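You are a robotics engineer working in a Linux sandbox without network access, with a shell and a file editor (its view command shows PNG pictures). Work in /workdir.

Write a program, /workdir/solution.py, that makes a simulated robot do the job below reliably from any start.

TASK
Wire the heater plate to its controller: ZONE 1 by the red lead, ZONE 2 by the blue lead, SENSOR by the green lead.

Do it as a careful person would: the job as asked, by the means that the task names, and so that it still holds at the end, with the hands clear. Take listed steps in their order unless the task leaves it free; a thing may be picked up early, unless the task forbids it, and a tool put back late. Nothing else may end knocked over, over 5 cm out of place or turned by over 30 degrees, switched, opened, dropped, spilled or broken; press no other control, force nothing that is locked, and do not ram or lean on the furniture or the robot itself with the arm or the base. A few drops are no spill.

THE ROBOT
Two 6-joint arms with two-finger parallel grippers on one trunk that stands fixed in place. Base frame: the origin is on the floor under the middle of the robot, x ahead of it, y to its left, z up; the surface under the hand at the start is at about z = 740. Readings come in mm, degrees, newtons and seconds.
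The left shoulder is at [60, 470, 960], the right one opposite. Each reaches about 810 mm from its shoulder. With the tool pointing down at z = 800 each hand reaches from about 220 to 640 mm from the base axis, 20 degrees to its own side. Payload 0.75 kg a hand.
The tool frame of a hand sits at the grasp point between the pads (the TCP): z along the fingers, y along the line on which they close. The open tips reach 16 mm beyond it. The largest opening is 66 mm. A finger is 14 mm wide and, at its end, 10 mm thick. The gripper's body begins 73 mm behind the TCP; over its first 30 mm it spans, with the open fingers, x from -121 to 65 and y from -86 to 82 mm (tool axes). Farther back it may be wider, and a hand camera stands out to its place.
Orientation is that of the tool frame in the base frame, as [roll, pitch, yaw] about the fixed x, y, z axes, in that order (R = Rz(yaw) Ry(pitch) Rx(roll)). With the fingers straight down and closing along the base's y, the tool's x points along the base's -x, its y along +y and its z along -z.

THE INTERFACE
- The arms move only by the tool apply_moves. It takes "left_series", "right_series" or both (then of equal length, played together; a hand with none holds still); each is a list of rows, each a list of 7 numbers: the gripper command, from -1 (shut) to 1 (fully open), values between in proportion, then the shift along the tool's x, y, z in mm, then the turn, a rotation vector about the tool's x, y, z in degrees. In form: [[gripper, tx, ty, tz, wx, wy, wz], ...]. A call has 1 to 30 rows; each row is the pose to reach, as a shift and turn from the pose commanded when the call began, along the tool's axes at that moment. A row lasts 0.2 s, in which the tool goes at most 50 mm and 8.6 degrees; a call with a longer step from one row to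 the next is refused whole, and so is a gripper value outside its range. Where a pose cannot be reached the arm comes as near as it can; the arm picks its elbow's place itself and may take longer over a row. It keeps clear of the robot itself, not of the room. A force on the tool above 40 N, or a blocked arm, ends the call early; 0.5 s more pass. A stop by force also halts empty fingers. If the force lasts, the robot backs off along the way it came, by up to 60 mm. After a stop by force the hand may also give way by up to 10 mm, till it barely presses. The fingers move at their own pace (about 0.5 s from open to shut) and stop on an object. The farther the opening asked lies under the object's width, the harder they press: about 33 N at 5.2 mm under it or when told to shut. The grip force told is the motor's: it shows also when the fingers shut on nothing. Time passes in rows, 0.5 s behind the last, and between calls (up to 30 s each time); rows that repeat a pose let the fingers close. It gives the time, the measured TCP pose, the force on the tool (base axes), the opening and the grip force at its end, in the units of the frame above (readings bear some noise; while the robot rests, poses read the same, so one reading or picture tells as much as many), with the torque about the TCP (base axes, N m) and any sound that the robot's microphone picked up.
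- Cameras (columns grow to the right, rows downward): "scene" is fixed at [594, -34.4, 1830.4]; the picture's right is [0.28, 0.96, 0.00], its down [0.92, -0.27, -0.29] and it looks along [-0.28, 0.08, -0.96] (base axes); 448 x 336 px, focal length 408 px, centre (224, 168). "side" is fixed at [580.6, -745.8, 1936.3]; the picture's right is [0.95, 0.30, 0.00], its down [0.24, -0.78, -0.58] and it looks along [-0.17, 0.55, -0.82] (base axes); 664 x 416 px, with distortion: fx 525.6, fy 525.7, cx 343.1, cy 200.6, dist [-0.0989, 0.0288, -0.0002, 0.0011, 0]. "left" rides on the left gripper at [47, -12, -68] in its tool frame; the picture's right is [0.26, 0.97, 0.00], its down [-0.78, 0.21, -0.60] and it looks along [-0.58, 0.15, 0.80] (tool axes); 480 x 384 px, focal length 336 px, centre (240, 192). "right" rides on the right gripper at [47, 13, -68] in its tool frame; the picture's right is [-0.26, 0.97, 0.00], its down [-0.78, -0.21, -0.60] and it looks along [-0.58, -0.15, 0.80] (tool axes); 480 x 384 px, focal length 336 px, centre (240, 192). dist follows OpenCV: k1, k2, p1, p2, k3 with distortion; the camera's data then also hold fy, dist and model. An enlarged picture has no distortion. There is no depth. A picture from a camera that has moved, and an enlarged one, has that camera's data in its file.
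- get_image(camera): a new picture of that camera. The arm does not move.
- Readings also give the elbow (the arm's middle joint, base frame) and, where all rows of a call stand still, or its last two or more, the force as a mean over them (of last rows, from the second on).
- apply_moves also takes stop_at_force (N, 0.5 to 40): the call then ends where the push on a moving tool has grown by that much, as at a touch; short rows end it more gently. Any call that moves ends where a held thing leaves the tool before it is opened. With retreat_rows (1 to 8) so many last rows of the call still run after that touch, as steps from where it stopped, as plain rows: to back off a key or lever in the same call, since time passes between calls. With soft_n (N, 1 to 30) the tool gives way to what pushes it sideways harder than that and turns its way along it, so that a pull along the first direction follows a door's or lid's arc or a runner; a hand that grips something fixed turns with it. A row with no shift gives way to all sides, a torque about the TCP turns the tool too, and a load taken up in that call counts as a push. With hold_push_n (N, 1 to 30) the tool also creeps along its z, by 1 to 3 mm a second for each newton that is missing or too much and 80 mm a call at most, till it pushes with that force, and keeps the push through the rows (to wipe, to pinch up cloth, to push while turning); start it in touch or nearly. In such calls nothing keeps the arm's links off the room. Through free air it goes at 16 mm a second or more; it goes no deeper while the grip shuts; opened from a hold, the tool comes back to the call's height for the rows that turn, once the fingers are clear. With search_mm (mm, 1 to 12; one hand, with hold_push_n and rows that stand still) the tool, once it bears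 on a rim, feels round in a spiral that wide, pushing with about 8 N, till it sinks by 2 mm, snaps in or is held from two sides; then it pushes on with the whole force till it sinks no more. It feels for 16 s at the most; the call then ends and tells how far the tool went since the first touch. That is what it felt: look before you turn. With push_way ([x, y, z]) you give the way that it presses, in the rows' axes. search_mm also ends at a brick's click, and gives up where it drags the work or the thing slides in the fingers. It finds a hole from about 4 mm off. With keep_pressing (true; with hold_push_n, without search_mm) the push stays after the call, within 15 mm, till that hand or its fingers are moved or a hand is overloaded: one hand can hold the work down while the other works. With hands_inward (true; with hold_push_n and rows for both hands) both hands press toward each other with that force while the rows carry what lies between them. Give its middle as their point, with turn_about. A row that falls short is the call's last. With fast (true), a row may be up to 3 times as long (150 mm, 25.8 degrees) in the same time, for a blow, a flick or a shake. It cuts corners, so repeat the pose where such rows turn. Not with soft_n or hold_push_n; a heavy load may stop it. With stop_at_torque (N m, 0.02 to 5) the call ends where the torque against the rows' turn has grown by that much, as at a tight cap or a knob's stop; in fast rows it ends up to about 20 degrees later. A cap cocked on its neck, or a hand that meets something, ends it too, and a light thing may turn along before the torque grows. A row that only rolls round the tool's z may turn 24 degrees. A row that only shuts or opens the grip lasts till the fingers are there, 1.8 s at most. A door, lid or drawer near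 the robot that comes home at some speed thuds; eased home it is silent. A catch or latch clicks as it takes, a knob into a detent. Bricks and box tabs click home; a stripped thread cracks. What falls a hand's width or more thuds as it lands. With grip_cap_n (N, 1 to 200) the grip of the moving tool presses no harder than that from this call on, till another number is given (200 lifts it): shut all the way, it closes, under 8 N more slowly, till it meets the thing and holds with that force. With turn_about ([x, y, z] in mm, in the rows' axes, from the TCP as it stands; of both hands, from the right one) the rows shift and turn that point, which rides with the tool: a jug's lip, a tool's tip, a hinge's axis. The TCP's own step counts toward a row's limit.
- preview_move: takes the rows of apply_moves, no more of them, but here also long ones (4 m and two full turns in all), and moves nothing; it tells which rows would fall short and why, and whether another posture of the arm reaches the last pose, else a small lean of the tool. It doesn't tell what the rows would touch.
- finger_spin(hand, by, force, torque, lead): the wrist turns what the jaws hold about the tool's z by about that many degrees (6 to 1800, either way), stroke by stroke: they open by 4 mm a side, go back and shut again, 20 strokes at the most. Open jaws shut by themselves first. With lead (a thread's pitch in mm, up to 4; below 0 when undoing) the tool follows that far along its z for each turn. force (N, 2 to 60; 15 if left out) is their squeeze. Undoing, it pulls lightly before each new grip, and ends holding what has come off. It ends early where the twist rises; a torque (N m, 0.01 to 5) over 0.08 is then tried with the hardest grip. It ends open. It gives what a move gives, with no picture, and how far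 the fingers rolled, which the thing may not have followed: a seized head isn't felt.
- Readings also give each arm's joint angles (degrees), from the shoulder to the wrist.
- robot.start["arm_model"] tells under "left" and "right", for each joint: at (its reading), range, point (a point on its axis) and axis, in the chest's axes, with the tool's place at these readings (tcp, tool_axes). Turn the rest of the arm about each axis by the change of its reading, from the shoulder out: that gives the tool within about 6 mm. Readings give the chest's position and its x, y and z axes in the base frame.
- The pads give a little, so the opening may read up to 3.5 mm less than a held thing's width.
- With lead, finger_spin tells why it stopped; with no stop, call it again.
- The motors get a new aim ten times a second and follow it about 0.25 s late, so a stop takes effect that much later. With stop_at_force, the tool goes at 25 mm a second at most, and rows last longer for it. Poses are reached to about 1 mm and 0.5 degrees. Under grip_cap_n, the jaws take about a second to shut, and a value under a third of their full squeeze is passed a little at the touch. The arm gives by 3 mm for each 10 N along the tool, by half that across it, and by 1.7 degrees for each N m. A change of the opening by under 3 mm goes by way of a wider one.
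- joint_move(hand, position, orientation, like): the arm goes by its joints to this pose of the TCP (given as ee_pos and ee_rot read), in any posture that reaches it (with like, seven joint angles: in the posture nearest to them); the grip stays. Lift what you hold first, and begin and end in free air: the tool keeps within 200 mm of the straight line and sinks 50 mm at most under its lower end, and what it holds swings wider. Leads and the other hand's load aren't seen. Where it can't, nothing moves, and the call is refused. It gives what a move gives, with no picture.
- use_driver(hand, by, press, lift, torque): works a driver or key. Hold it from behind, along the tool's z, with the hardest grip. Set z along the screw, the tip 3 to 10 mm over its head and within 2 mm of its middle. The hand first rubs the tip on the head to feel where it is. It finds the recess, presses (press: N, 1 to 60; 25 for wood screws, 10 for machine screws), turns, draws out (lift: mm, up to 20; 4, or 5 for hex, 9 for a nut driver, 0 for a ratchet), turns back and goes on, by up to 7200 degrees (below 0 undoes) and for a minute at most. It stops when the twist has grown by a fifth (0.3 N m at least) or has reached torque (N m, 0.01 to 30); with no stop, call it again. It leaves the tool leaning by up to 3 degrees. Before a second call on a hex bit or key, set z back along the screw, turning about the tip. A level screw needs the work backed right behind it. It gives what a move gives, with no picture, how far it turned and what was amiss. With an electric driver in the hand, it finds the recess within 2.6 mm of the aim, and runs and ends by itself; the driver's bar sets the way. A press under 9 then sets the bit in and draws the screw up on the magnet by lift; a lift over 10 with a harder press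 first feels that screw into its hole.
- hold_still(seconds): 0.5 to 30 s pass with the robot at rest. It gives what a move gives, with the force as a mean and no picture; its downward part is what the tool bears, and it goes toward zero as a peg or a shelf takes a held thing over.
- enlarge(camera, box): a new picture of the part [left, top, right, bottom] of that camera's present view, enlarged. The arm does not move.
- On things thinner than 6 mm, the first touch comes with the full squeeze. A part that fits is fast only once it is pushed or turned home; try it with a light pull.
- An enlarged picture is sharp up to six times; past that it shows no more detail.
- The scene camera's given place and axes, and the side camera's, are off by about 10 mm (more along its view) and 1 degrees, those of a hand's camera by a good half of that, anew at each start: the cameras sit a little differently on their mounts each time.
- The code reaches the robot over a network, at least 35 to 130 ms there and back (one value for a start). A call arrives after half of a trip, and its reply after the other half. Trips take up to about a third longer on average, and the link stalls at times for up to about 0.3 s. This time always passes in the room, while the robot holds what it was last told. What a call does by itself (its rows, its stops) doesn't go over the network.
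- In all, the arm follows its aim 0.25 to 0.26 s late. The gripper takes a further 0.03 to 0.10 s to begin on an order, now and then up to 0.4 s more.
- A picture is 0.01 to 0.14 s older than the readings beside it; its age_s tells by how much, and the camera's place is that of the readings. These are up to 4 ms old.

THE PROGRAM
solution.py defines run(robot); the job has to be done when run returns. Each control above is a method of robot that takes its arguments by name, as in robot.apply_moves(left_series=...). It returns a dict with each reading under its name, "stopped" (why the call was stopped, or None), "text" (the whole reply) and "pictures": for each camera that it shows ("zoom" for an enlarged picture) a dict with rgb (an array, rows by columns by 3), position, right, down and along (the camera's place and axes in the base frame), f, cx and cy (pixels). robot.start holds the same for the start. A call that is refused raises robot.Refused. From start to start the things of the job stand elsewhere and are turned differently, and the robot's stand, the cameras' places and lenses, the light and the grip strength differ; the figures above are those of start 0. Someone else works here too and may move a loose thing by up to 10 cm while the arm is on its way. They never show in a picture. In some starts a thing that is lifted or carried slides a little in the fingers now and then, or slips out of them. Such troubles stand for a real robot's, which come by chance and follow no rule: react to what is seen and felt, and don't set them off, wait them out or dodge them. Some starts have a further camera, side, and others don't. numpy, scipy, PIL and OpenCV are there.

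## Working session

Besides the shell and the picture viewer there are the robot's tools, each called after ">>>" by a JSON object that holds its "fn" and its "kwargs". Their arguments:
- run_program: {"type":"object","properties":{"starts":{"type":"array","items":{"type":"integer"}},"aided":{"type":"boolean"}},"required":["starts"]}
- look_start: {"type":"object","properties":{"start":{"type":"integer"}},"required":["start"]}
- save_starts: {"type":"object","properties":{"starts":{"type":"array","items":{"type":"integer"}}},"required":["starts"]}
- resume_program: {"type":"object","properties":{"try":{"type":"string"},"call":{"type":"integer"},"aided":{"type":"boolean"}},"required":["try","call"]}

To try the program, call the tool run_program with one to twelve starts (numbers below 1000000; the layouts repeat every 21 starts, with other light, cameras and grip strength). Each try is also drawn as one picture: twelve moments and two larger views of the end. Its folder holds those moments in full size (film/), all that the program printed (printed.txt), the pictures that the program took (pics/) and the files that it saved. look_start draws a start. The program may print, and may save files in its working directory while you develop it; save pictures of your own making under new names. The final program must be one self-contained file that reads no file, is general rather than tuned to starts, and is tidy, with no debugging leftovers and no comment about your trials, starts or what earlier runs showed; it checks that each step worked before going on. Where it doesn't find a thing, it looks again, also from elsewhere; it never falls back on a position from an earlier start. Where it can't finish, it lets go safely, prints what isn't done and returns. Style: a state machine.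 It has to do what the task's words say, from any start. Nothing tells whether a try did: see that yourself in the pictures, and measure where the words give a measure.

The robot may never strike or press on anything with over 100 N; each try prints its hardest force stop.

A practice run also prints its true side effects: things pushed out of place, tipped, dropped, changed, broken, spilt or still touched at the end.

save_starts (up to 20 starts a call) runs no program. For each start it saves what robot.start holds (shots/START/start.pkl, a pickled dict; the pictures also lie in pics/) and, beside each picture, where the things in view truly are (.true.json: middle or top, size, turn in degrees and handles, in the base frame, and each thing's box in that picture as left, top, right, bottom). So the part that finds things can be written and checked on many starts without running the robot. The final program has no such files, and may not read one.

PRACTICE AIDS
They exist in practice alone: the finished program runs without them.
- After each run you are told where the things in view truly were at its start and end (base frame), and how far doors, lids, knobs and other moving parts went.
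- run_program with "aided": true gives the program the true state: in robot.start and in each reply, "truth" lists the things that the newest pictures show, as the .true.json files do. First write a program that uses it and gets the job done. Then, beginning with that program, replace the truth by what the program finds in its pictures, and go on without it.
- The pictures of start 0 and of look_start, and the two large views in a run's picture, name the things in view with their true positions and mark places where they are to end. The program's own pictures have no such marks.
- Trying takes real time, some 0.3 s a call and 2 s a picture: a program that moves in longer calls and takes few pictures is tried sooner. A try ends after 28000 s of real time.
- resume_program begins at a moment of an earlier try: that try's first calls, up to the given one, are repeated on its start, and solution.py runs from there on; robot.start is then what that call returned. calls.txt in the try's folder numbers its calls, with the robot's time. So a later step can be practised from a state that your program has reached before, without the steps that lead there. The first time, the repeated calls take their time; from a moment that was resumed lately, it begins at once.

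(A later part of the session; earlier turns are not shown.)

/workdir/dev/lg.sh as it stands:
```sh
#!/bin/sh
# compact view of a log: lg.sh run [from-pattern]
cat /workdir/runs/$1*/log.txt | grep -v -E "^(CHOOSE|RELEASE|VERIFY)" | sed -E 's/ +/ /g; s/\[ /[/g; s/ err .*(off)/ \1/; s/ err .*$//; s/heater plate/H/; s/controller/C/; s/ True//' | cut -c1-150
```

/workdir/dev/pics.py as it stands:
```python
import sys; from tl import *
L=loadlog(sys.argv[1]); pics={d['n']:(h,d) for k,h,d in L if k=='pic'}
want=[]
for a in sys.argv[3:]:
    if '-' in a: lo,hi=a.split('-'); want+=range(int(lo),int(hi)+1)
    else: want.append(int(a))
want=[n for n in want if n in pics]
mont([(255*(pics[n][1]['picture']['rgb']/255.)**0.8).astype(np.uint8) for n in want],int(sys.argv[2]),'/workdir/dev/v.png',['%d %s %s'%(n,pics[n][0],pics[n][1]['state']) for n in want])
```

>>> {"fn": "run_program", "kwargs": {"starts": [1,3,4,5,6,7], "aided": true}}

```text
start 1: the program ran to its end; ended at 322 s after 253 calls; force stops 0; side effects: none; picture: runs/016_start1/film.png
truly, at the start (base frame, mm): red lead middle [510.0, 40.0, 744.0]; red plug middle [591.0, 304.0, 749.0], turned -49.0 degrees; red plug middle [507.0, -235.0, 749.0], turned -149.0 degrees; blue lead middle [328.0, 44.0, 744.0]; blue plug middle [399.0, 310.0, 749.0], turned -47.0 degrees; blue plug middle [335.0, -232.0, 749.0], turned -147.0 degrees; green lead middle [237.0, -39.0, 744.0]; green plug middle [270.0, 235.0, 749.0], turned -39.0 degrees; green plug middle [282.0, -311.0, 749.0], turned -139.0 degrees; heater plate middle [701.0, -225.0, 781.0], turned -103.0 degrees
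truly, at the end (base frame, mm): red lead middle [469.0, -24.0, 762.0]; red plug middle [543.0, 192.0, 785.0], turned -93.0 degrees; red plug middle [564.0, -257.0, 785.0], turned -104.0 degrees; blue lead middle [427.0, -3.0, 764.0]; blue plug middle [539.0, 131.0, 785.0], turned -94.0 degrees; blue plug middle [592.0, -136.0, 785.0], turned -104.0 degrees; green lead middle [418.0, -62.0, 764.0]; green plug middle [535.0, 69.0, 785.0], turned -95.0 degrees; green plug middle [578.0, -196.0, 785.0], turned -103.0 degrees
pics 80 {'hover': 12, 'grip': 8, 'set_down': 2, 'push': 6, 'inspect': 1}

start 3: the program ran to its end; ended at 418 s after 295 calls; force stops 1, the hardest at 40 N; side effects: none; picture: runs/016_start3/film.png
truly, at the start (base frame, mm): red lead middle [428.0, 109.0, 744.0]; red plug middle [454.0, 383.0, 749.0], turned -37.0 degrees; red plug middle [480.0, -162.0, 749.0], turned -137.0 degrees; blue lead middle [383.0, 18.0, 744.0]; blue plug middle [458.0, 282.0, 750.0], turned -48.0 degrees; blue plug middle [385.0, -258.0, 749.0], turned -148.0 degrees; green lead middle [252.0, 23.0, 744.0]; green plug middle [262.0, 299.0, 749.0], turned -34.0 degrees; green plug middle [319.0, -244.0, 749.0], turned -134.0 degrees; heater plate middle [660.0, -44.0, 781.0], turned -76.0 degrees; heat controller middle [608.0, 263.0, 805.0], turned -77.0 degrees
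truly, at the end (base frame, mm): red lead middle [441.0, 71.0, 761.0]; red plug middle [502.0, 302.0, 785.0], turned -77.0 degrees; red plug middle [552.0, -133.0, 785.0], turned -79.0 degrees; blue lead middle [409.0, 116.0, 757.0]; blue plug middle [480.0, 359.0, 749.0], turned -36.0 degrees; blue plug middle [523.0, -14.0, 785.0], turned -76.0 degrees; green lead middle [397.0, 28.0, 763.0]; green plug middle [532.0, 182.0, 785.0], turned -77.0 degrees; green plug middle [538.0, -74.0, 785.0], turned -76.0 degrees; heat controller middle [608.0, 263.0, 805.0], turned -77.0 degrees
Not done: the blue lead isn't in ZONE 2 of the controller.
pics 100 {'search': 7, 'hover': 24, 'grip': 8, 'set_down': 1, 'push': 5, 'recover': 2, 'inspect': 1}

start 4: the program ran to its end; ended at 628 s after 403 calls; force stops 2, the hardest at 40 N; side effects: none; picture: runs/016_start4/film.png
truly, at the start (base frame, mm): red lead middle [412.0, 12.0, 744.0]; red plug middle [446.0, 285.0, 750.0], turned -39.0 degrees; red plug middle [458.0, -260.0, 749.0], turned -139.0 degrees; blue lead middle [437.0, 86.0, 744.0]; blue plug middle [439.0, 362.0, 749.0], turned -32.0 degrees; blue plug middle [513.0, -179.0, 749.0], turned -132.0 degrees; green lead middle [260.0, 25.0, 744.0]; green plug middle [299.0, 298.0, 749.0], turned -40.0 degrees; green plug middle [299.0, -248.0, 749.0], turned -140.0 degrees; heat controller middle [580.0, 190.0, 805.0], turned -82.0 degrees
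truly, at the end (base frame, mm): red lead middle [456.0, 5.0, 761.0]; red plug middle [480.0, 238.0, 785.0], turned -79.0 degrees; red plug middle [580.0, -198.0, 785.0], turned -81.0 degrees; blue lead middle [403.0, 91.0, 752.0]; blue plug middle [446.0, 334.0, 749.0], turned -56.0 degrees; blue plug middle [559.0, -76.0, 785.0], turned -79.0 degrees; green lead middle [365.0, 16.0, 753.0]; green plug middle [296.0, 265.0, 749.0], turned -29.0 degrees; green plug middle [570.0, -137.0, 785.0], turned -79.0 degrees; heat controller middle [580.0, 190.0, 805.0], turned -82.0 degrees
Not done: the blue lead isn't in ZONE 2 of the controller.
Not done: the green lead isn't in SENSOR of the controller.
pics 148 {'search': 20, 'hover': 26, 'grip': 6, 'push': 4, 'recover': 2, 'inspect': 1}

start 5: the program ran to its end; ended at 370 s after 249 calls; force stops 1, the hardest at 40 N; side effects: none; picture: runs/016_start5/film.png
truly, at the start (base frame, mm): red lead middle [307.0, 210.0, 744.0]; red plug middle [287.0, 485.0, 749.0], turned -28.0 degrees; red plug middle [404.0, -48.0, 749.0], turned -128.0 degrees; blue lead middle [393.0, 0.0, 744.0]; blue plug middle [466.0, 266.0, 749.0], turned -47.0 degrees; blue plug middle [398.0, -275.0, 749.0], turned -147.0 degrees; green lead middle [258.0, 117.0, 744.0]; green plug middle [317.0, 386.0, 750.0], turned -44.0 degrees; green plug middle [279.0, -158.0, 749.0], turned -144.0 degrees
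truly, at the end (base frame, mm): red lead middle [415.0, 138.0, 761.0]; red plug middle [523.0, 318.0, 785.0], turned -71.0 degrees; red plug middle [545.0, -65.0, 784.0], turned -119.0 degrees; blue lead middle [423.0, 170.0, 754.0]; blue plug middle [499.0, 333.0, 749.0], turned -86.0 degrees; blue plug middle [605.0, 43.0, 785.0], turned -119.0 degrees; green lead middle [436.0, 138.0, 767.0]; green plug middle [563.0, 200.0, 784.0], turned -72.0 degrees; green plug middle [576.0, -11.0, 785.0], turned -120.0 degrees; heat controller middle [629.0, 289.0, 805.0], turned -71.0 degrees
Not done: the blue lead isn't in ZONE 2 of the controller.
pics 81 {'search': 8, 'hover': 17, 'grip': 6, 'set_down': 1, 'push': 5, 'inspect': 1}

start 6: the program ran to its end; ended at 298 s after 222 calls; force stops 0; side effects: none; picture: runs/016_start6/film.png
truly, at the start (base frame, mm): red lead middle [412.0, 169.0, 744.0]; red plug middle [455.0, 442.0, 749.0], turned -41.0 degrees; red plug middle [448.0, -104.0, 749.0], turned -141.0 degrees; blue lead middle [370.0, 36.0, 744.0]; blue plug middle [442.0, 302.0, 750.0], turned -47.0 degrees; blue plug middle [376.0, -239.0, 749.0], turned -147.0 degrees; green lead middle [265.0, 123.0, 744.0]; green plug middle [320.0, 394.0, 749.0], turned -43.0 degrees; green plug middle [289.0, -151.0, 749.0], turned -143.0 degrees; heat controller middle [607.0, 272.0, 805.0], turned -114.0 degrees; heater plate middle [620.0, 0.0, 781.0], turned -82.0 degrees
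truly, at the end (base frame, mm): red lead middle [453.0, 153.0, 768.0]; red plug middle [547.0, 365.0, 785.0], turned -111.0 degrees; red plug middle [503.0, -79.0, 785.0], turned -83.0 degrees; blue lead middle [375.0, 190.0, 759.0]; blue plug middle [522.0, 310.0, 784.0], turned -113.0 degrees; blue plug middle [486.0, 43.0, 785.0], turned -81.0 degrees; green lead middle [365.0, 129.0, 765.0]; green plug middle [498.0, 253.0, 785.0], turned -114.0 degrees; green plug middle [495.0, -18.0, 785.0], turned -83.0 degrees; heat controller middle [607.0, 272.0, 805.0], turned -114.0 degrees
pics 71 {'search': 1, 'hover': 9, 'grip': 6, 'push': 6, 'inspect': 1}

start 7: the program ran to its end; ended at 281 s after 217 calls; force stops 0; side effects: none; picture: runs/016_start7/film.png
truly, at the start (base frame, mm): red lead middle [435.0, 39.0, 744.0]; red plug middle [453.0, 314.0, 749.0], turned -35.0 degrees; red plug middle [496.0, -230.0, 749.0], turned -135.0 degrees; blue lead middle [270.0, 154.0, 744.0]; blue plug middle [313.0, 427.0, 749.0], turned -38.0 degrees; blue plug middle [305.0, -116.0, 749.0], turned -136.0 degrees; green lead middle [292.0, 16.0, 745.0]; green plug middle [293.0, 292.0, 749.0], turned -28.0 degrees; green plug middle [343.0, -249.0, 749.0], turned -132.0 degrees; heater plate middle [589.0, -48.0, 781.0], turned -84.0 degrees; heat controller middle [616.0, 227.0, 805.0], turned -112.0 degrees
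truly, at the end (base frame, mm): red lead middle [445.0, 108.0, 771.0]; red plug middle [554.0, 318.0, 785.0], turned -110.0 degrees; red plug middle [470.0, -122.0, 785.0], turned -87.0 degrees; blue lead middle [363.0, 155.0, 762.0]; blue plug middle [531.0, 261.0, 785.0], turned -112.0 degrees; blue plug middle [456.0, 0.0, 784.0], turned -82.0 degrees; green lead middle [352.0, 88.0, 767.0]; green plug middle [508.0, 203.0, 785.0], turned -111.0 degrees; green plug middle [464.0, -62.0, 785.0], turned -84.0 degrees; heat controller middle [616.0, 227.0, 805.0], turned -112.0 degrees
pics 67 {'search': 1, 'hover': 8, 'grip': 6, 'push': 6, 'inspect': 1}
```

```bash
cd /workdir/dev && ./lg.sh 016_start3 | grep -v -E "face|loose|off \[" | awk '/PLAN.*blue/{f=1} f' | head -120
```

```text
PLAN 114s call 77 blue C
HOVER 114s call 77 left [28 0 0 0] None
 #25 plug [464.2 316. 745. ] y52.9 t0.8 miss [-103.8 -24.9 84.9] T[471. 284. 749.] y51 t0
PLAN 117s call 80 blue C
HOVER 117s call 80 left [34 0 0 0] None
 #26 plug [462.9 314.9 747.4] y53.6 t1.9 miss [-72. -1.5 69. ] T[471. 284. 749.] y51 t0
DESCEND 119s call 82
 #27 plug [463.6 310.3 748.6] y54.1 t1.8 miss [-11.6 4.1 29.9] T[471. 284. 749.] y51 t0
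 #28 plug [464.7 308.9 750.1] y54.2 t1.8 miss [-0.3 -1.2 12.6] T[471. 284. 749.] y51 t0
 #29 plug [465.1 309.2 749.8] y54.1 t1.6 miss [0.6 0.4 -0.1] T[471. 284. 749.] y51 t0
GRIP 124s call 88
 width 16.6
 #30 held False 16.5 [-0.7 0. -0.1] [0.1 0.5 -0.4] q0.23 T[464. 290. 781.] y52 t0
RECOVER 126s call 91 blue C
PLAN 130s call 94 blue C
HOVER 130s call 94 left [28 0 0 0] None
 #31 plug False [465.1 309.2 749.8] y54.1 t1.6 miss [-66.4 -0. 77.2] T[456. 294. 749.] y58 t0
SEARCH 132s call 97 blue C
PLAN 142s call 102 blue C
HOVER 142s call 102 left [28 0 0 0] None
 #34 plug False [448.8 271.9 749.5] y53.8 t0.0 miss [-69.1 1.1 71.1] T[456. 294. 749.] y58 t0
SEARCH 148s call 105 blue C
PLAN 157s call 110 blue C
HOVER 157s call 110 left [28 0 0 0] None
 #37 plug False [449.6 272.1 749.5] y54.6 t0.0 miss [-68.2 3.5 69.5] T[456. 294. 749.] y58 t0
SEARCH 164s call 113 blue C
PLAN 170s call 116 blue C
HOVER 170s call 116 left [28 0 0 0] None
 #39 plug [448.2 333.1 744.2] y61.2 t-0.7 miss [-137.8 -43.6 77.9] T[456. 294. 749.] y58 t0
PLAN 177s call 119 blue C
HOVER 177s call 119 left [34 0 0 0] None
 #40 plug [446.4 321.9 748.2] y60.7 t2.3 miss [-58.6 2.2 67.9] T[456. 294. 749.] y58 t0
DESCEND 179s call 121
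 #41 plug [447.1 319. 750.5] y61.3 t1.9 miss [-12.9 3. 30.5] T[456. 294. 749.] y58 t0
 #42 plug [448. 317.3 751.2] y61.5 t1.3 miss [1.3 -1.1 13.7] T[456. 294. 749.] y58 t0
 #43 plug [449.2 318.1 751.1] y61.1 t1.7 miss [-0.5 1.6 0.4] T[456. 294. 749.] y58 t0
GRIP 183s call 127
 width 17.1
 #44 held 17.2 [0.2 0.2 0.1] [0. -0.8 -0.4] q0.41 T[450. 298. 781.] y59 t0
CARRY 186s call 130
 heard None stopped in row 4 (left hand): the force on the tool passed its limit at 40 N (the readings
 !! Stopped stopped in row 4 (left hand): the force on the tool passed its limit at 40 N (the readings are from after the stop); the commanded pose is
RECOVER 188s call 131 blue C
 width 17.2
SEARCH 191s call 134 blue C
PLAN 197s call 137 blue C
HOVER 197s call 137 left [22 0 0 0] None
 #46 plug [441.2 334.2 746.2] y66.2 t-0.5 miss [-127.9 -39.2 85.3] T[452. 302. 749.] y63 t0
PLAN 204s call 140 blue C
HOVER 204s call 140 left [34 0 0 0] None
 #47 plug False [441.2 334.2 746.2] y66.2 t-0.5 miss [-73.1 -1.3 69.2] T[452. 302. 749.] y63 t0
SEARCH 206s call 142 blue C
PLAN 213s call 145 blue C
HOVER 213s call 145 left [22 0 0 0] None
 #49 plug False [450.8 258.5 749.5] y64.8 t0.0 miss [-60.6 -0.5 83.7] T[452. 302. 749.] y63 t0
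SEARCH 220s call 148 blue C
PLAN 226s call 151 blue C
HOVER 226s call 151 left [22 0 0 0] None
 #51 plug [449.7 371.7 720.9] y70.1 t-0.2 miss [-166.9 -38.6 109.8] T[452. 302. 749.] y63 t0
PLAN 233s call 154 blue C
HOVER 233s call 154 left [28 0 -12 0] None
 #52 plug [445.3 331.9 748.2] y67.3 t3.6 miss [-24.9 22.9 49.7] T[452. 302. 749.] y63 t0
PLAN 236s call 156 blue C
HOVER 236s call 156 left [28 0 0 0] None
 #53 plug False [445.3 331.9 748.2] y67.3 t3.6 miss [-67.5 3.5 74.3] T[452. 302. 749.] y63 t0
SEARCH 238s call 158 blue H
PLAN 248s call 164 blue H
HOVER 248s call 164 right [34 0 0 0] None
 #56 plug [403.6 -239.7 746. ] y-69.6 t2.1 miss [-51.7 -13.1 74.9] T[385. -248. 749.] y-71 t0
PLAN 256s call 167 blue H
HOVER 256s call 167 right [34 0 0 0] None
 #57 plug [403.2 -241.2 744.3] y-69.9 t0.1 miss [-80.5 -1.5 65.8] T[385. -248. 749.] y-71 t0
DESCEND 258s call 169
 #58 plug [397.4 -238.1 746.4] y-68.8 t1.1 miss [-9.7 5.4 29.5] T[385. -248. 749.] y-71 t0
 #59 plug [395.3 -237.3 747.5] y-68.6 t0.3 miss [1.7 1.7 13.5] T[385. -248. 749.] y-71 t0
 #60 plug [394.3 -237.5 747.5] y-68.6 t-0.2 miss [-2.7 3.1 1.5] T[385. -248. 749.] y-71 t0
GRIP 262s call 175
 width 16.6
 #61 held 16.6 [2.6 -0.5 -0.7] [-0. -0.3 0.4] q0.57 T[383. -250. 790.] y-70 t1
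CARRY 265s call 178
 #62 held 16.6 [0.9 -0.3 -0.1] [0. 0.1 0.1] q0.69 T[487. -50. 857.] y13 t1
ALIGN 270s call 180 21 D478 [47.7 33.1 89.6 -16.9 16.4 49.7]
 #63 held 16.6 [0.9 -0.3 0.1] [-0. -0.3 0. ] q0.63 T[494. -23. 782.] y14 t0
 #64 held 16.6 [0.4 -0.2 0.2] [-0. -0.2 0.1] q0.60 T[507. -16. 784.] y14 t0
 #65 held 16.6 [0.5 -0.2 0.2] [-0. -0.2 0.1] q0.58 T[508. -17. 783.] y14 t0
PUSH 278s call 186
 heard snap 
 #66 socket blue [-0.3 -0.1 0.5] q0.71 T[523. -13. 785.] y14 t1
PLAN 286s call 195 green H
HOVER 286s call 195 right [28 0 0 0] None
 #67 plug [334.5 -223.9 748.1] y-42.7 t0.8 miss [-50.9 -20.2 82.4] T[319. -244. 749.] y-44 t0
PLAN 291s call 198 green H
HOVER 291s call 198 right [28 0 0 0] None
 #68 plug [334.6 -225.6 745.5] y-42.8 t0.1 miss [-70. 0.1 76.9] T[319. -244. 749.] y-44 t0
DESCEND 292s call 200
 #69 plug [327.5 -224.7 748.3] y-42.1 t0.0 miss [-8. 6.4 31.8] T[319. -244. 749.] y-44 t0
 #70 plug [325.7 -225.3 748.7] y-42.1 t-0.6 miss [1. 0.7 12.9] T[319. -244. 749.] y-44 t0
 #71 plug [325.1 -226.8 748.4] y-42.1 t-0.9 miss [0.1 3.7 0.1] T[319. -244. 749.] y-44 t0
GRIP 297s call 206
 width 17.1
 #72 held 17.1 [0.2 -0.5 0.7] [-0. -1.5 0.4] q0.69 T[319. -243. 794.] y-43 t1
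CARRY 300s call 209
 #73 held 17.1 [-0.9 -0.3 1. ] [-0. -1.1 0.2] q0.69 T[495. -110. 861.] y15 t0
ALIGN 304s call 211 21 D469 [38.4 29.3 93.4 15.9 23.1 10.9]
 #74 held 17.1 [-0.6 -0.3 1.2] [-0. -1.7 0.3] q0.76 T[508. -84. 782.] y14 t0
 #75 held 17.1 [-0.8 -0.2 1.3] [-0. -1.7 0.3] q0.73 T[521. -76. 785.] y15 t0
 #76 held 17.1 [-0.9 -0.2 1.3] [-0. -1.7 0.4] q0.71 T[522. -79. 784.] y13 t0
PUSH 312s call 217
 heard snap 
 #77 socket green [-0.4 0.2 0.6] q0.77 T[538. -74. 785.] y14 t0
PLAN 320s call 227 green C
HOVER 320s call 227 left [4 0 12 0] [360. 280. 749.5]
 #78 plug [249.7 309.7 750.5] y56.9 t0.8 miss [-70.2 -50.4 91.9] T[260. 292. 749.] y56 t0
PLAN 330s call 230 green C
HOVER 330s call 230 left [34 0 0 180] [360. 320. 749.5]
 #79 plug [258.8 281.5 767.7] y-122.6 t3.3 miss [-109.2 -20.3 59.2] T[260. 292. 749.] y56 t0
PLAN 340s call 233 green C
HOVER 340s call 233 left [28 0 0 0] None
 #80 plug [251.3 282. 763.7] y57.6 t-6.6 miss [72.5 -6. 83.8] T[260. 292. 749.] y56 t0
PLAN 344s call 235 green C
```

View /workdir/runs/016_start3/film.png

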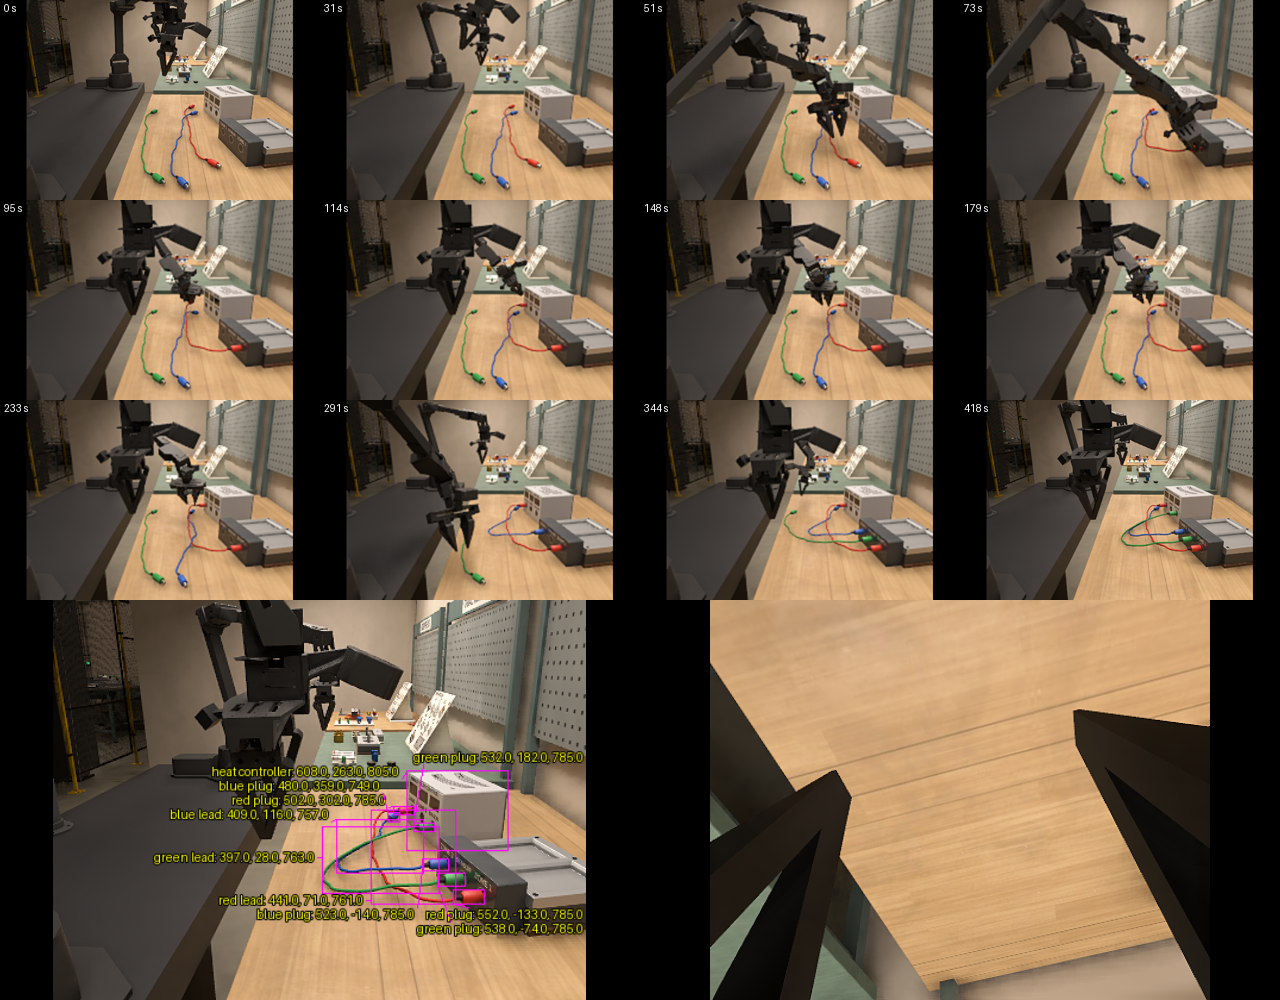

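```bash
cd /workdir/dev && python3 pics.py 016_start3 3 25 26 29 30 31 34 44 46 47
```

```text
(no output)
```

View /workdir/dev/v.png

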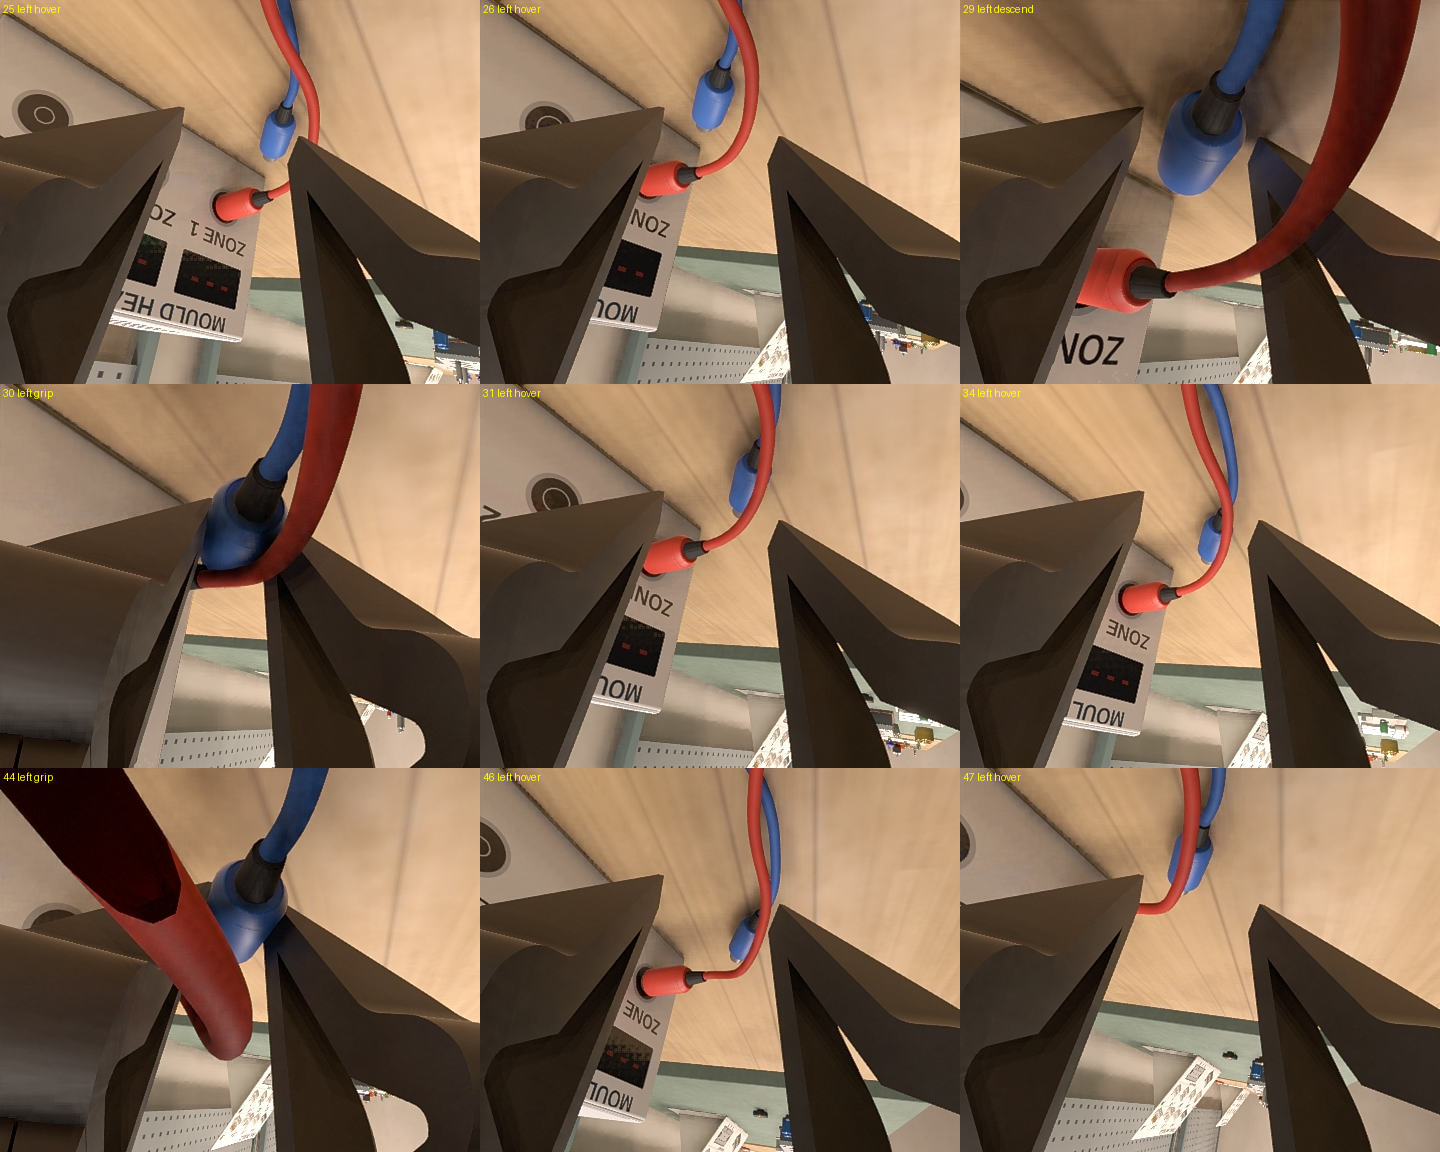

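```bash
cd /workdir/dev && ./lg.sh 016_start4 | grep -v -E "face|loose|off \[|^PLAN|^SEARCH" | awk '/HOVER/{n++} n>3' | head -90; echo ======; ./lg.sh 016_start5 | grep -v -E "face|loose|off \[|^PLAN|^SEARCH" | awk '/HOVER/{n++} n>3' | head -70
```

```text
HOVER 108s call 62 left [34 -16 0 0] None
 #21 plug False [439.5 293.1 749.5] y58.3 t0.0 miss [-73.3 19.5 71.2] T[440. 261. 750.] y59 t0
HOVER 123s call 70 left [34 -16 0 0] None
 #24 plug [442.8 242.2 744.7] y57.8 t-1.3 miss [-47.8 37.4 69.7] T[440. 261. 750.] y59 t0
HOVER 130s call 73 left [34 -16 0 0] None
 #25 plug [443.6 243.4 742.4] y57.4 t-2.0 miss [-76.7 19.6 69. ] T[440. 261. 750.] y59 t0
DESCEND 132s call 75
 #26 plug [439.4 242.7 746.5] y57.1 t-1.9 miss [-10.8 -0.2 27.2] T[440. 261. 750.] y59 t0
 #27 plug [438.4 243.5 747.2] y56.9 t-2.2 miss [0.4 -1. 13.4] T[440. 261. 750.] y59 t0
 #28 plug [438. 243.8 747. ] y57.0 t-2.4 miss [-3.1 -4.2 2.1] T[440. 261. 750.] y59 t0
GRIP 136s call 81
 width 17.3
 #29 held 17.3 [2.3 0.4 -2. ] [0. 0.1 1.2] q0.77 T[440. 259. 792.] y44 t0
CARRY 138s call 84
 #30 held 17.5 [2.4 0.4 -1.7] [-0. -0.5 1.1] q0.81 T[438. 238. 856.] y9 t1
ALIGN 141s call 86 0 D377 [45.8 15.1 117.7 -54.9 33.3 95.7]
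 #31 held 17.6 [2.4 0.4 -1.6] [-0. -0.7 1.1] q0.79 T[454. 234. 787.] y9 t2
 #32 held 17.6 [2.2 0.4 -1.5] [-0. -0.7 1.1] q0.81 T[464. 237. 782.] y8 t0
 #33 held 17.6 [2.2 0.4 -1.5] [-0. -0.7 1. ] q0.78 T[465. 236. 784.] y8 t1
PUSH 149s call 92
 heard snap 
 #34 socket red [-0.7 -0.1 -0.2] q0.77 T[480. 239. 784.] y9 t2
HOVER 157s call 102 right [34 0 0 0] None
 #35 plug [525.5 -186.1 751.4] y-42.4 t0.5 miss [-85.5 0.8 58.7] T[513. -179. 749.] y-42 t0
DESCEND 166s call 106
 #36 plug [520.5 -183.1 751.5] y-41.3 t2.1 miss [-6.1 1.3 32.7] T[513. -179. 749.] y-42 t0
 #37 plug [520.6 -183.7 752.4] y-42.7 t1.2 miss [0.4 0.1 12. ] T[513. -179. 749.] y-42 t0
 #38 plug [520.5 -183.8 751.8] y-41.4 t3.0 miss [1. 4.3 4. ] T[513. -179. 749.] y-42 t0
 #39 plug [520.3 -184.2 752. ] y-42.0 t1.5 miss [-2.1 -0. -1.2] T[513. -179. 749.] y-42 t0
GRIP 172s call 114
 width 17.6
 #40 held 17.6 [3.3 -1.1 0.9] [0. -0.4 -0. ] q0.33 T[507. -182. 784.] y-42 t0
CARRY 175s call 117
 heard None stopped in row 7 (right hand): the force on the tool passed its limit at 40 N (the reading
 !! Stopped stopped in row 7 (right hand): the force on the tool passed its limit at 40 N (the readings are from after the stop); the commanded pose i
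RECOVER 177s call 118 blue H
 width 17.6
 heard thud 
HOVER 193s call 129 left [28 0 0 0] None
 #44 plug False [444.5 386.4 749.5] y66.5 t0.0 miss [-72. -0.6 78.1] T[439. 350. 749.] y63 t0
HOVER 211s call 139 left [28 0 0 0] None
 #48 plug False [445.3 385.9 749.5] y66.2 t0.0 miss [-72.5 -0.4 81.1] T[439. 350. 749.] y63 t0
HOVER 229s call 149 left [28 0 0 0] None
 #52 plug False [444.2 386.2 749.5] y66.8 t0.0 miss [-70.3 -2.2 79.4] T[439. 350. 749.] y63 t0
HOVER 248s call 159 left [28 0 0 0] None
 #56 plug False [444.4 386.6 749.5] y66.6 t0.0 miss [-71.4 -1.8 78.1] T[439. 350. 749.] y63 t0
HOVER 266s call 169 left [28 0 0 0] None
 #60 plug False [444.4 386.8 749.5] y66.5 t0.0 miss [-72.1 -2.6 79.5] T[439. 350. 749.] y63 t0
HOVER 284s call 179 left [28 0 0 0] None
 #64 plug False [443.7 385.8 749.5] y67.0 t0.0 miss [-73.7 2. 77.6] T[439. 350. 749.] y63 t0
HOVER 302s call 189 left [28 0 0 0] None
 #68 plug False [444. 386.4 749.5] y66.7 t0.0 miss [-71.1 -0.6 78.2] T[439. 350. 749.] y63 t0
HOVER 321s call 199 left [28 0 0 0] None
 #72 plug False [444.7 385.7 749.5] y66.6 t0.0 miss [-72.4 1.8 77.5] T[439. 350. 749.] y63 t0
HOVER 337s call 208 right [34 0 0 0] None
 #75 plug [526.7 -197.3 749.8] y-37.7 t3.4 miss [-71.2 -1.7 68.7] T[513. -189. 749.] y-39 t0
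DESCEND 344s call 211
 #76 plug [521.7 -194.2 751.4] y-37.8 t2.9 miss [-11.7 -0.9 29.3] T[513. -189. 749.] y-39 t0
 #77 plug [520.9 -194.5 750.9] y-37.2 t2.9 miss [2.2 5.8 16.4] T[513. -189. 749.] y-39 t0
 #78 plug [519.7 -193. 752.4] y-37.1 t1.9 miss [2.3 0.1 -1.4] T[513. -189. 749.] y-39 t0
GRIP 349s call 217
 width 17.7
 #79 held 17.7 [-1.8 -0.6 0.6] [-0. 1.2 -0.2] q0.38 T[509. -194. 783.] y-38 t0
CARRY 351s call 220
 heard None stopped in row 6 (right hand): the force on the tool passed its limit at 40 N (the reading
 !! Stopped stopped in row 6 (right hand): the force on the tool passed its limit at 40 N (the readings are from after the stop); the commanded pose i
RECOVER 353s call 221 blue H
 width 17.3
HOVER 368s call 231 right [34 0 0 0] None
 #83 plug [455.3 -237.6 749.9] y-66.3 t1.7 miss [-85. -0.3 76.4] T[444. -225. 749.] y-67 t0
DESCEND 374s call 234
 #84 plug [450.6 -231.6 751.2] y-65.5 t2.7 miss [-6. -1.7 25.7] T[444. -225. 749.] y-67 t0
 #85 plug [450.1 -231. 751.7] y-65.7 t2.2 miss [0.7 2. 16.7] T[444. -225. 749.] y-67 t0
 #86 plug [449.8 -231.1 752.6] y-65.6 t2.1 miss [-0.7 4.9 0.5] T[444. -225. 749.] y-67 t0
 #87 plug [449.7 -231. 752.6] y-65.6 t2.1 miss [0.3 0.2 0.9] T[444. -225. 749.] y-67 t0
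GRIP 381s call 242
 width 17.4
 #88 held 17.4 [0.7 -0.8 -1.1] [-0. -0.7 0.2] q0.56 T[439. -230. 789.] y-67 t1
CARRY 384s call 245
 #89 held 17.4 [-2.7 -0.2 -0.1] [-0. 0.6 -0.2] q0.60 T[514. -100. 863.] y10 t0
ALIGN 388s call 247 14 D475 [41.4 32. 88.3 -16.4 24.7 45. ]
 #90 held 17.4 [-2.5 -0.3 0.1] [-0. 0. -0.3] q0.64 T[528. -81. 781.] y11 t1
 #91 held 17.4 [-2.9 -0.1 0.3] [-0. 0. -0.1] q0.65 T[544. -79. 784.] y11 t0
PUSH 394s call 251
 heard snap 
 #92 socket blue [-1.3 0.2 1.2] q0.73 T[559. -76. 785.] y10 t0
HOVER 402s call 260 left [22 0 0 0] None
 #93 plug False [301.4 327.5 749.5] y53.8 t0.0 miss [-56.9 -2.1 80.6] T[299. 298. 749.] y50 t0
HOVER 410s call 263 right [22 0 0 0] None
 #94 plug [310.3 -255.9 748.8] y-50.1 t2.1 miss [-61.1 2.2 84.7] T[299. -248. 749.] y-50 t0
======
HOVER 121s call 82 right [22 0 0 0] [400. -120. 749.5]
 #27 plug [395.3 -280.5 743.1] y-58.1 t-0.4 miss [-69.3 11. 91.6] T[398. -275. 749.] y-57 t0
DESCEND 125s call 85
 #28 plug [395.2 -276.8 747.2] y-57.9 t0.8 miss [-5.9 -0.8 33.4] T[398. -275. 749.] y-57 t0
 #29 plug [395.7 -276.8 748. ] y-57.6 t0.7 miss [-0.7 3.1 13.5] T[398. -275. 749.] y-57 t0
 #30 plug [395.7 -276.4 749.1] y-57.9 t0.3 miss [1.4 0.3 0.5] T[398. -275. 749.] y-57 t0
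GRIP 130s call 91
 width 17.7
 #31 held 17.7 [-1. -0.4 0. ] [-0. -0.1 0.3] q0.57 T[396. -277. 792.] y-57 t0
SET_DOWN 132s call 94
HOVER 141s call 98 left [40 0 0 0] None
 #32 plug False [386.9 -110.8 749.5] y-35.0 t-0.0 miss [-80.7 5.6 48.9] T[384. -156. 749.] y-30 t0
HOVER 150s call 102 left [28 0 0 0] None
 #33 plug False [482.9 256. 749.5] y43.7 t0.0 miss [-67.2 0.9 75.1] T[500. 329. 749.] y33 t0
HOVER 161s call 107 left [34 0 0 0] None
 #35 plug False [505.5 311.8 749.5] y31.2 t0.0 miss [-75. -2.2 67.3] T[500. 329. 749.] y33 t0
HOVER 174s call 113 left [34 0 0 0] None
 #37 plug False [504. 312.5 749.5] y31.9 t0.0 miss [-74.4 1.1 70.2] T[500. 329. 749.] y33 t0
HOVER 186s call 119 left [34 0 0 0] None
 #39 plug False [503.3 313.2 749.5] y31.9 t0.0 miss [-75.7 -0.1 72.1] T[500. 329. 749.] y33 t0
HOVER 199s call 125 left [34 0 0 0] None
 #41 plug False [503.2 312.5 749.5] y31.7 t0.0 miss [-75.7 -2.2 69.2] T[500. 329. 749.] y33 t0
HOVER 211s call 131 left [34 0 0 0] None
 #43 plug False [504.6 311.9 749.5] y31.8 t0.0 miss [-75.7 -3. 70. ] T[500. 329. 749.] y33 t0
HOVER 224s call 137 left [34 0 0 0] None
 #45 plug False [505.1 312.3 749.5] y31.5 t0.0 miss [-74.4 -1.1 70.2] T[500. 329. 749.] y33 t0
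HOVER 240s call 146 left [45 -16 0 0] None
 #48 plug [400.9 -150.4 750.2] y-27.3 t1.6 miss [-102.4 28.8 43.9] T[384. -156. 749.] y-30 t0
DESCEND 249s call 149
 #49 plug [391.9 -148.7 750.7] y-27.4 t1.9 miss [-3.6 10.4 28.2] T[384. -156. 749.] y-30 t0
 #50 plug [391.3 -147.8 750.4] y-27.6 t1.8 miss [0.3 -0.8 13.2] T[384. -156. 749.] y-30 t0
 #51 plug [390.6 -147.8 751.8] y-27.7 t1.5 miss [2.6 -0.9 0.1] T[384. -156. 749.] y-30 t0
GRIP 253s call 155
 width 16.5
 #52 held 16.5 [-2.1 0.7 -1.1] [0. 0.6 0.2] q0.47 T[384. -149. 780.] y-45 t-2
CARRY 256s call 158
 #53 held 16.5 [-5.6 0.3 -0.3] [0. 1.3 0.3] q0.55 T[560. 53. 837.] y-34 t-3
ALIGN 260s call 160 0 D511 [40.1 43.8 75.1 -11.5 18. 22.8]
 #54 held 16.5 [-6. 0.2 -0.2] [0. 1.4 0.3] q0.48 T[583. 53. 794.] y-30 t0
 #55 held 16.5 [-6.3 0.2 -0.1] [0. 1.3 0.3] q0.52 T[593. 50. 784.] y-30 t-1
PUSH 265s call 164
 heard snap stopped in row 1 (left hand): the force on the tool passed its limit at 40 N (the readings
 #56 socket blue [-1.9 -0. 0.6] q0.60 T[605. 43. 786.] y-30 t-1
HOVER 274s call 174 left [40 -16 0 0] None
 #57 plug [277.9 -174.7 751. ] y-74.6 t2.0 miss [-98.2 29.7 65. ] T[273. -163. 749.] y-75 t0
DESCEND 279s call 177
 #58 plug [276.1 -167.8 750.8] y-74.7 t2.7 miss [-9.2 4.3 32.2] T[273. -163. 749.] y-75 t0
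 #59 plug [276.4 -166.6 751.4] y-74.7 t2.5 miss [3.8 -0.2 14.2] T[273. -163. 749.] y-75 t0
 #60 plug [276.3 -166.1 752.1] y-74.7 t2.5 miss [2. 2.4 -0.5] T[273. -163. 749.] y-75 t0
GRIP 284s call 183
 width 16.4
 #61 held 16.4 [-0.8 0.2 1.6] [0. -0.5 -0.6] q0.66 T[274. -159. 781.] y268 t-1
CARRY 286s call 186
 #62 held 16.4 [-0.7 0.1 1.6] [0. -0.5 -1. ] q0.65 T[540. 25. 853.] y-30 t0
ALIGN 292s call 188 -14 D519 [40.6 42.9 72.3 11.3 23.8 14.1]
 #63 held 16.4 [-1.1 0. 1.8] [0. -0.7 -0.9] q0.60 T[549. 1. 784.] y-29 t0
 #64 held 16.4 [-1.2 0. 1.9] [0. -0.7 -0.9] q0.67 T[562. -3. 785.] y-29 t0
PUSH 297s call 192
 heard snap 
 #65 socket green [-0.6 -0. 0.5] q0.83 T[576. -12. 785.] y-29 t-1
HOVER 304s call 201 left [28 0 0 0] None
 #66 plug False [327.1 370.2 749.5] y68.3 t0.0 miss [-67.7 -4.6 81.2] T[312. 472. 749.] y82 t0
HOVER 316s call 207 left [28 0 0 0] None
 #68 plug [295.9 481.3 738. ] y83.1 t-0.5 miss [-97.1 -10.7 87.6] T[312. 472. 749.] y82 t0
HOVER 323s call 210 left [22 0 0 0] None
 #69 plug [298.6 476.6 739.5] y82.8 t0.4 miss [-54.3 2.6 82.8] T[312. 472. 749.] y82 t0
DESCEND 325s call 212
 #70 plug [303.2 476.7 743.8] y83.1 t0.2 miss [-13.1 4.3 30.7] T[312. 472. 749.] y82 t0
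 #71 plug [304.8 477.1 744.7] y83.2 t0.2 miss [-0.8 -2.6 12.5] T[312. 472. 749.] y82 t0
 #72 plug [305.3 477.3 745.3] y83.5 t-0.2 miss [2. 0.9 -0.4] T[312. 472. 749.] y82 t0
```

```bash
cd /workdir/dev && python3 pics.py 016_start4 4 21 35 39 40 44 75 79 93 && cp v.png v4.png && python3 pics.py 016_start5 4 27 31 32 33 34 35 48 66
```

```text
(no output)
```

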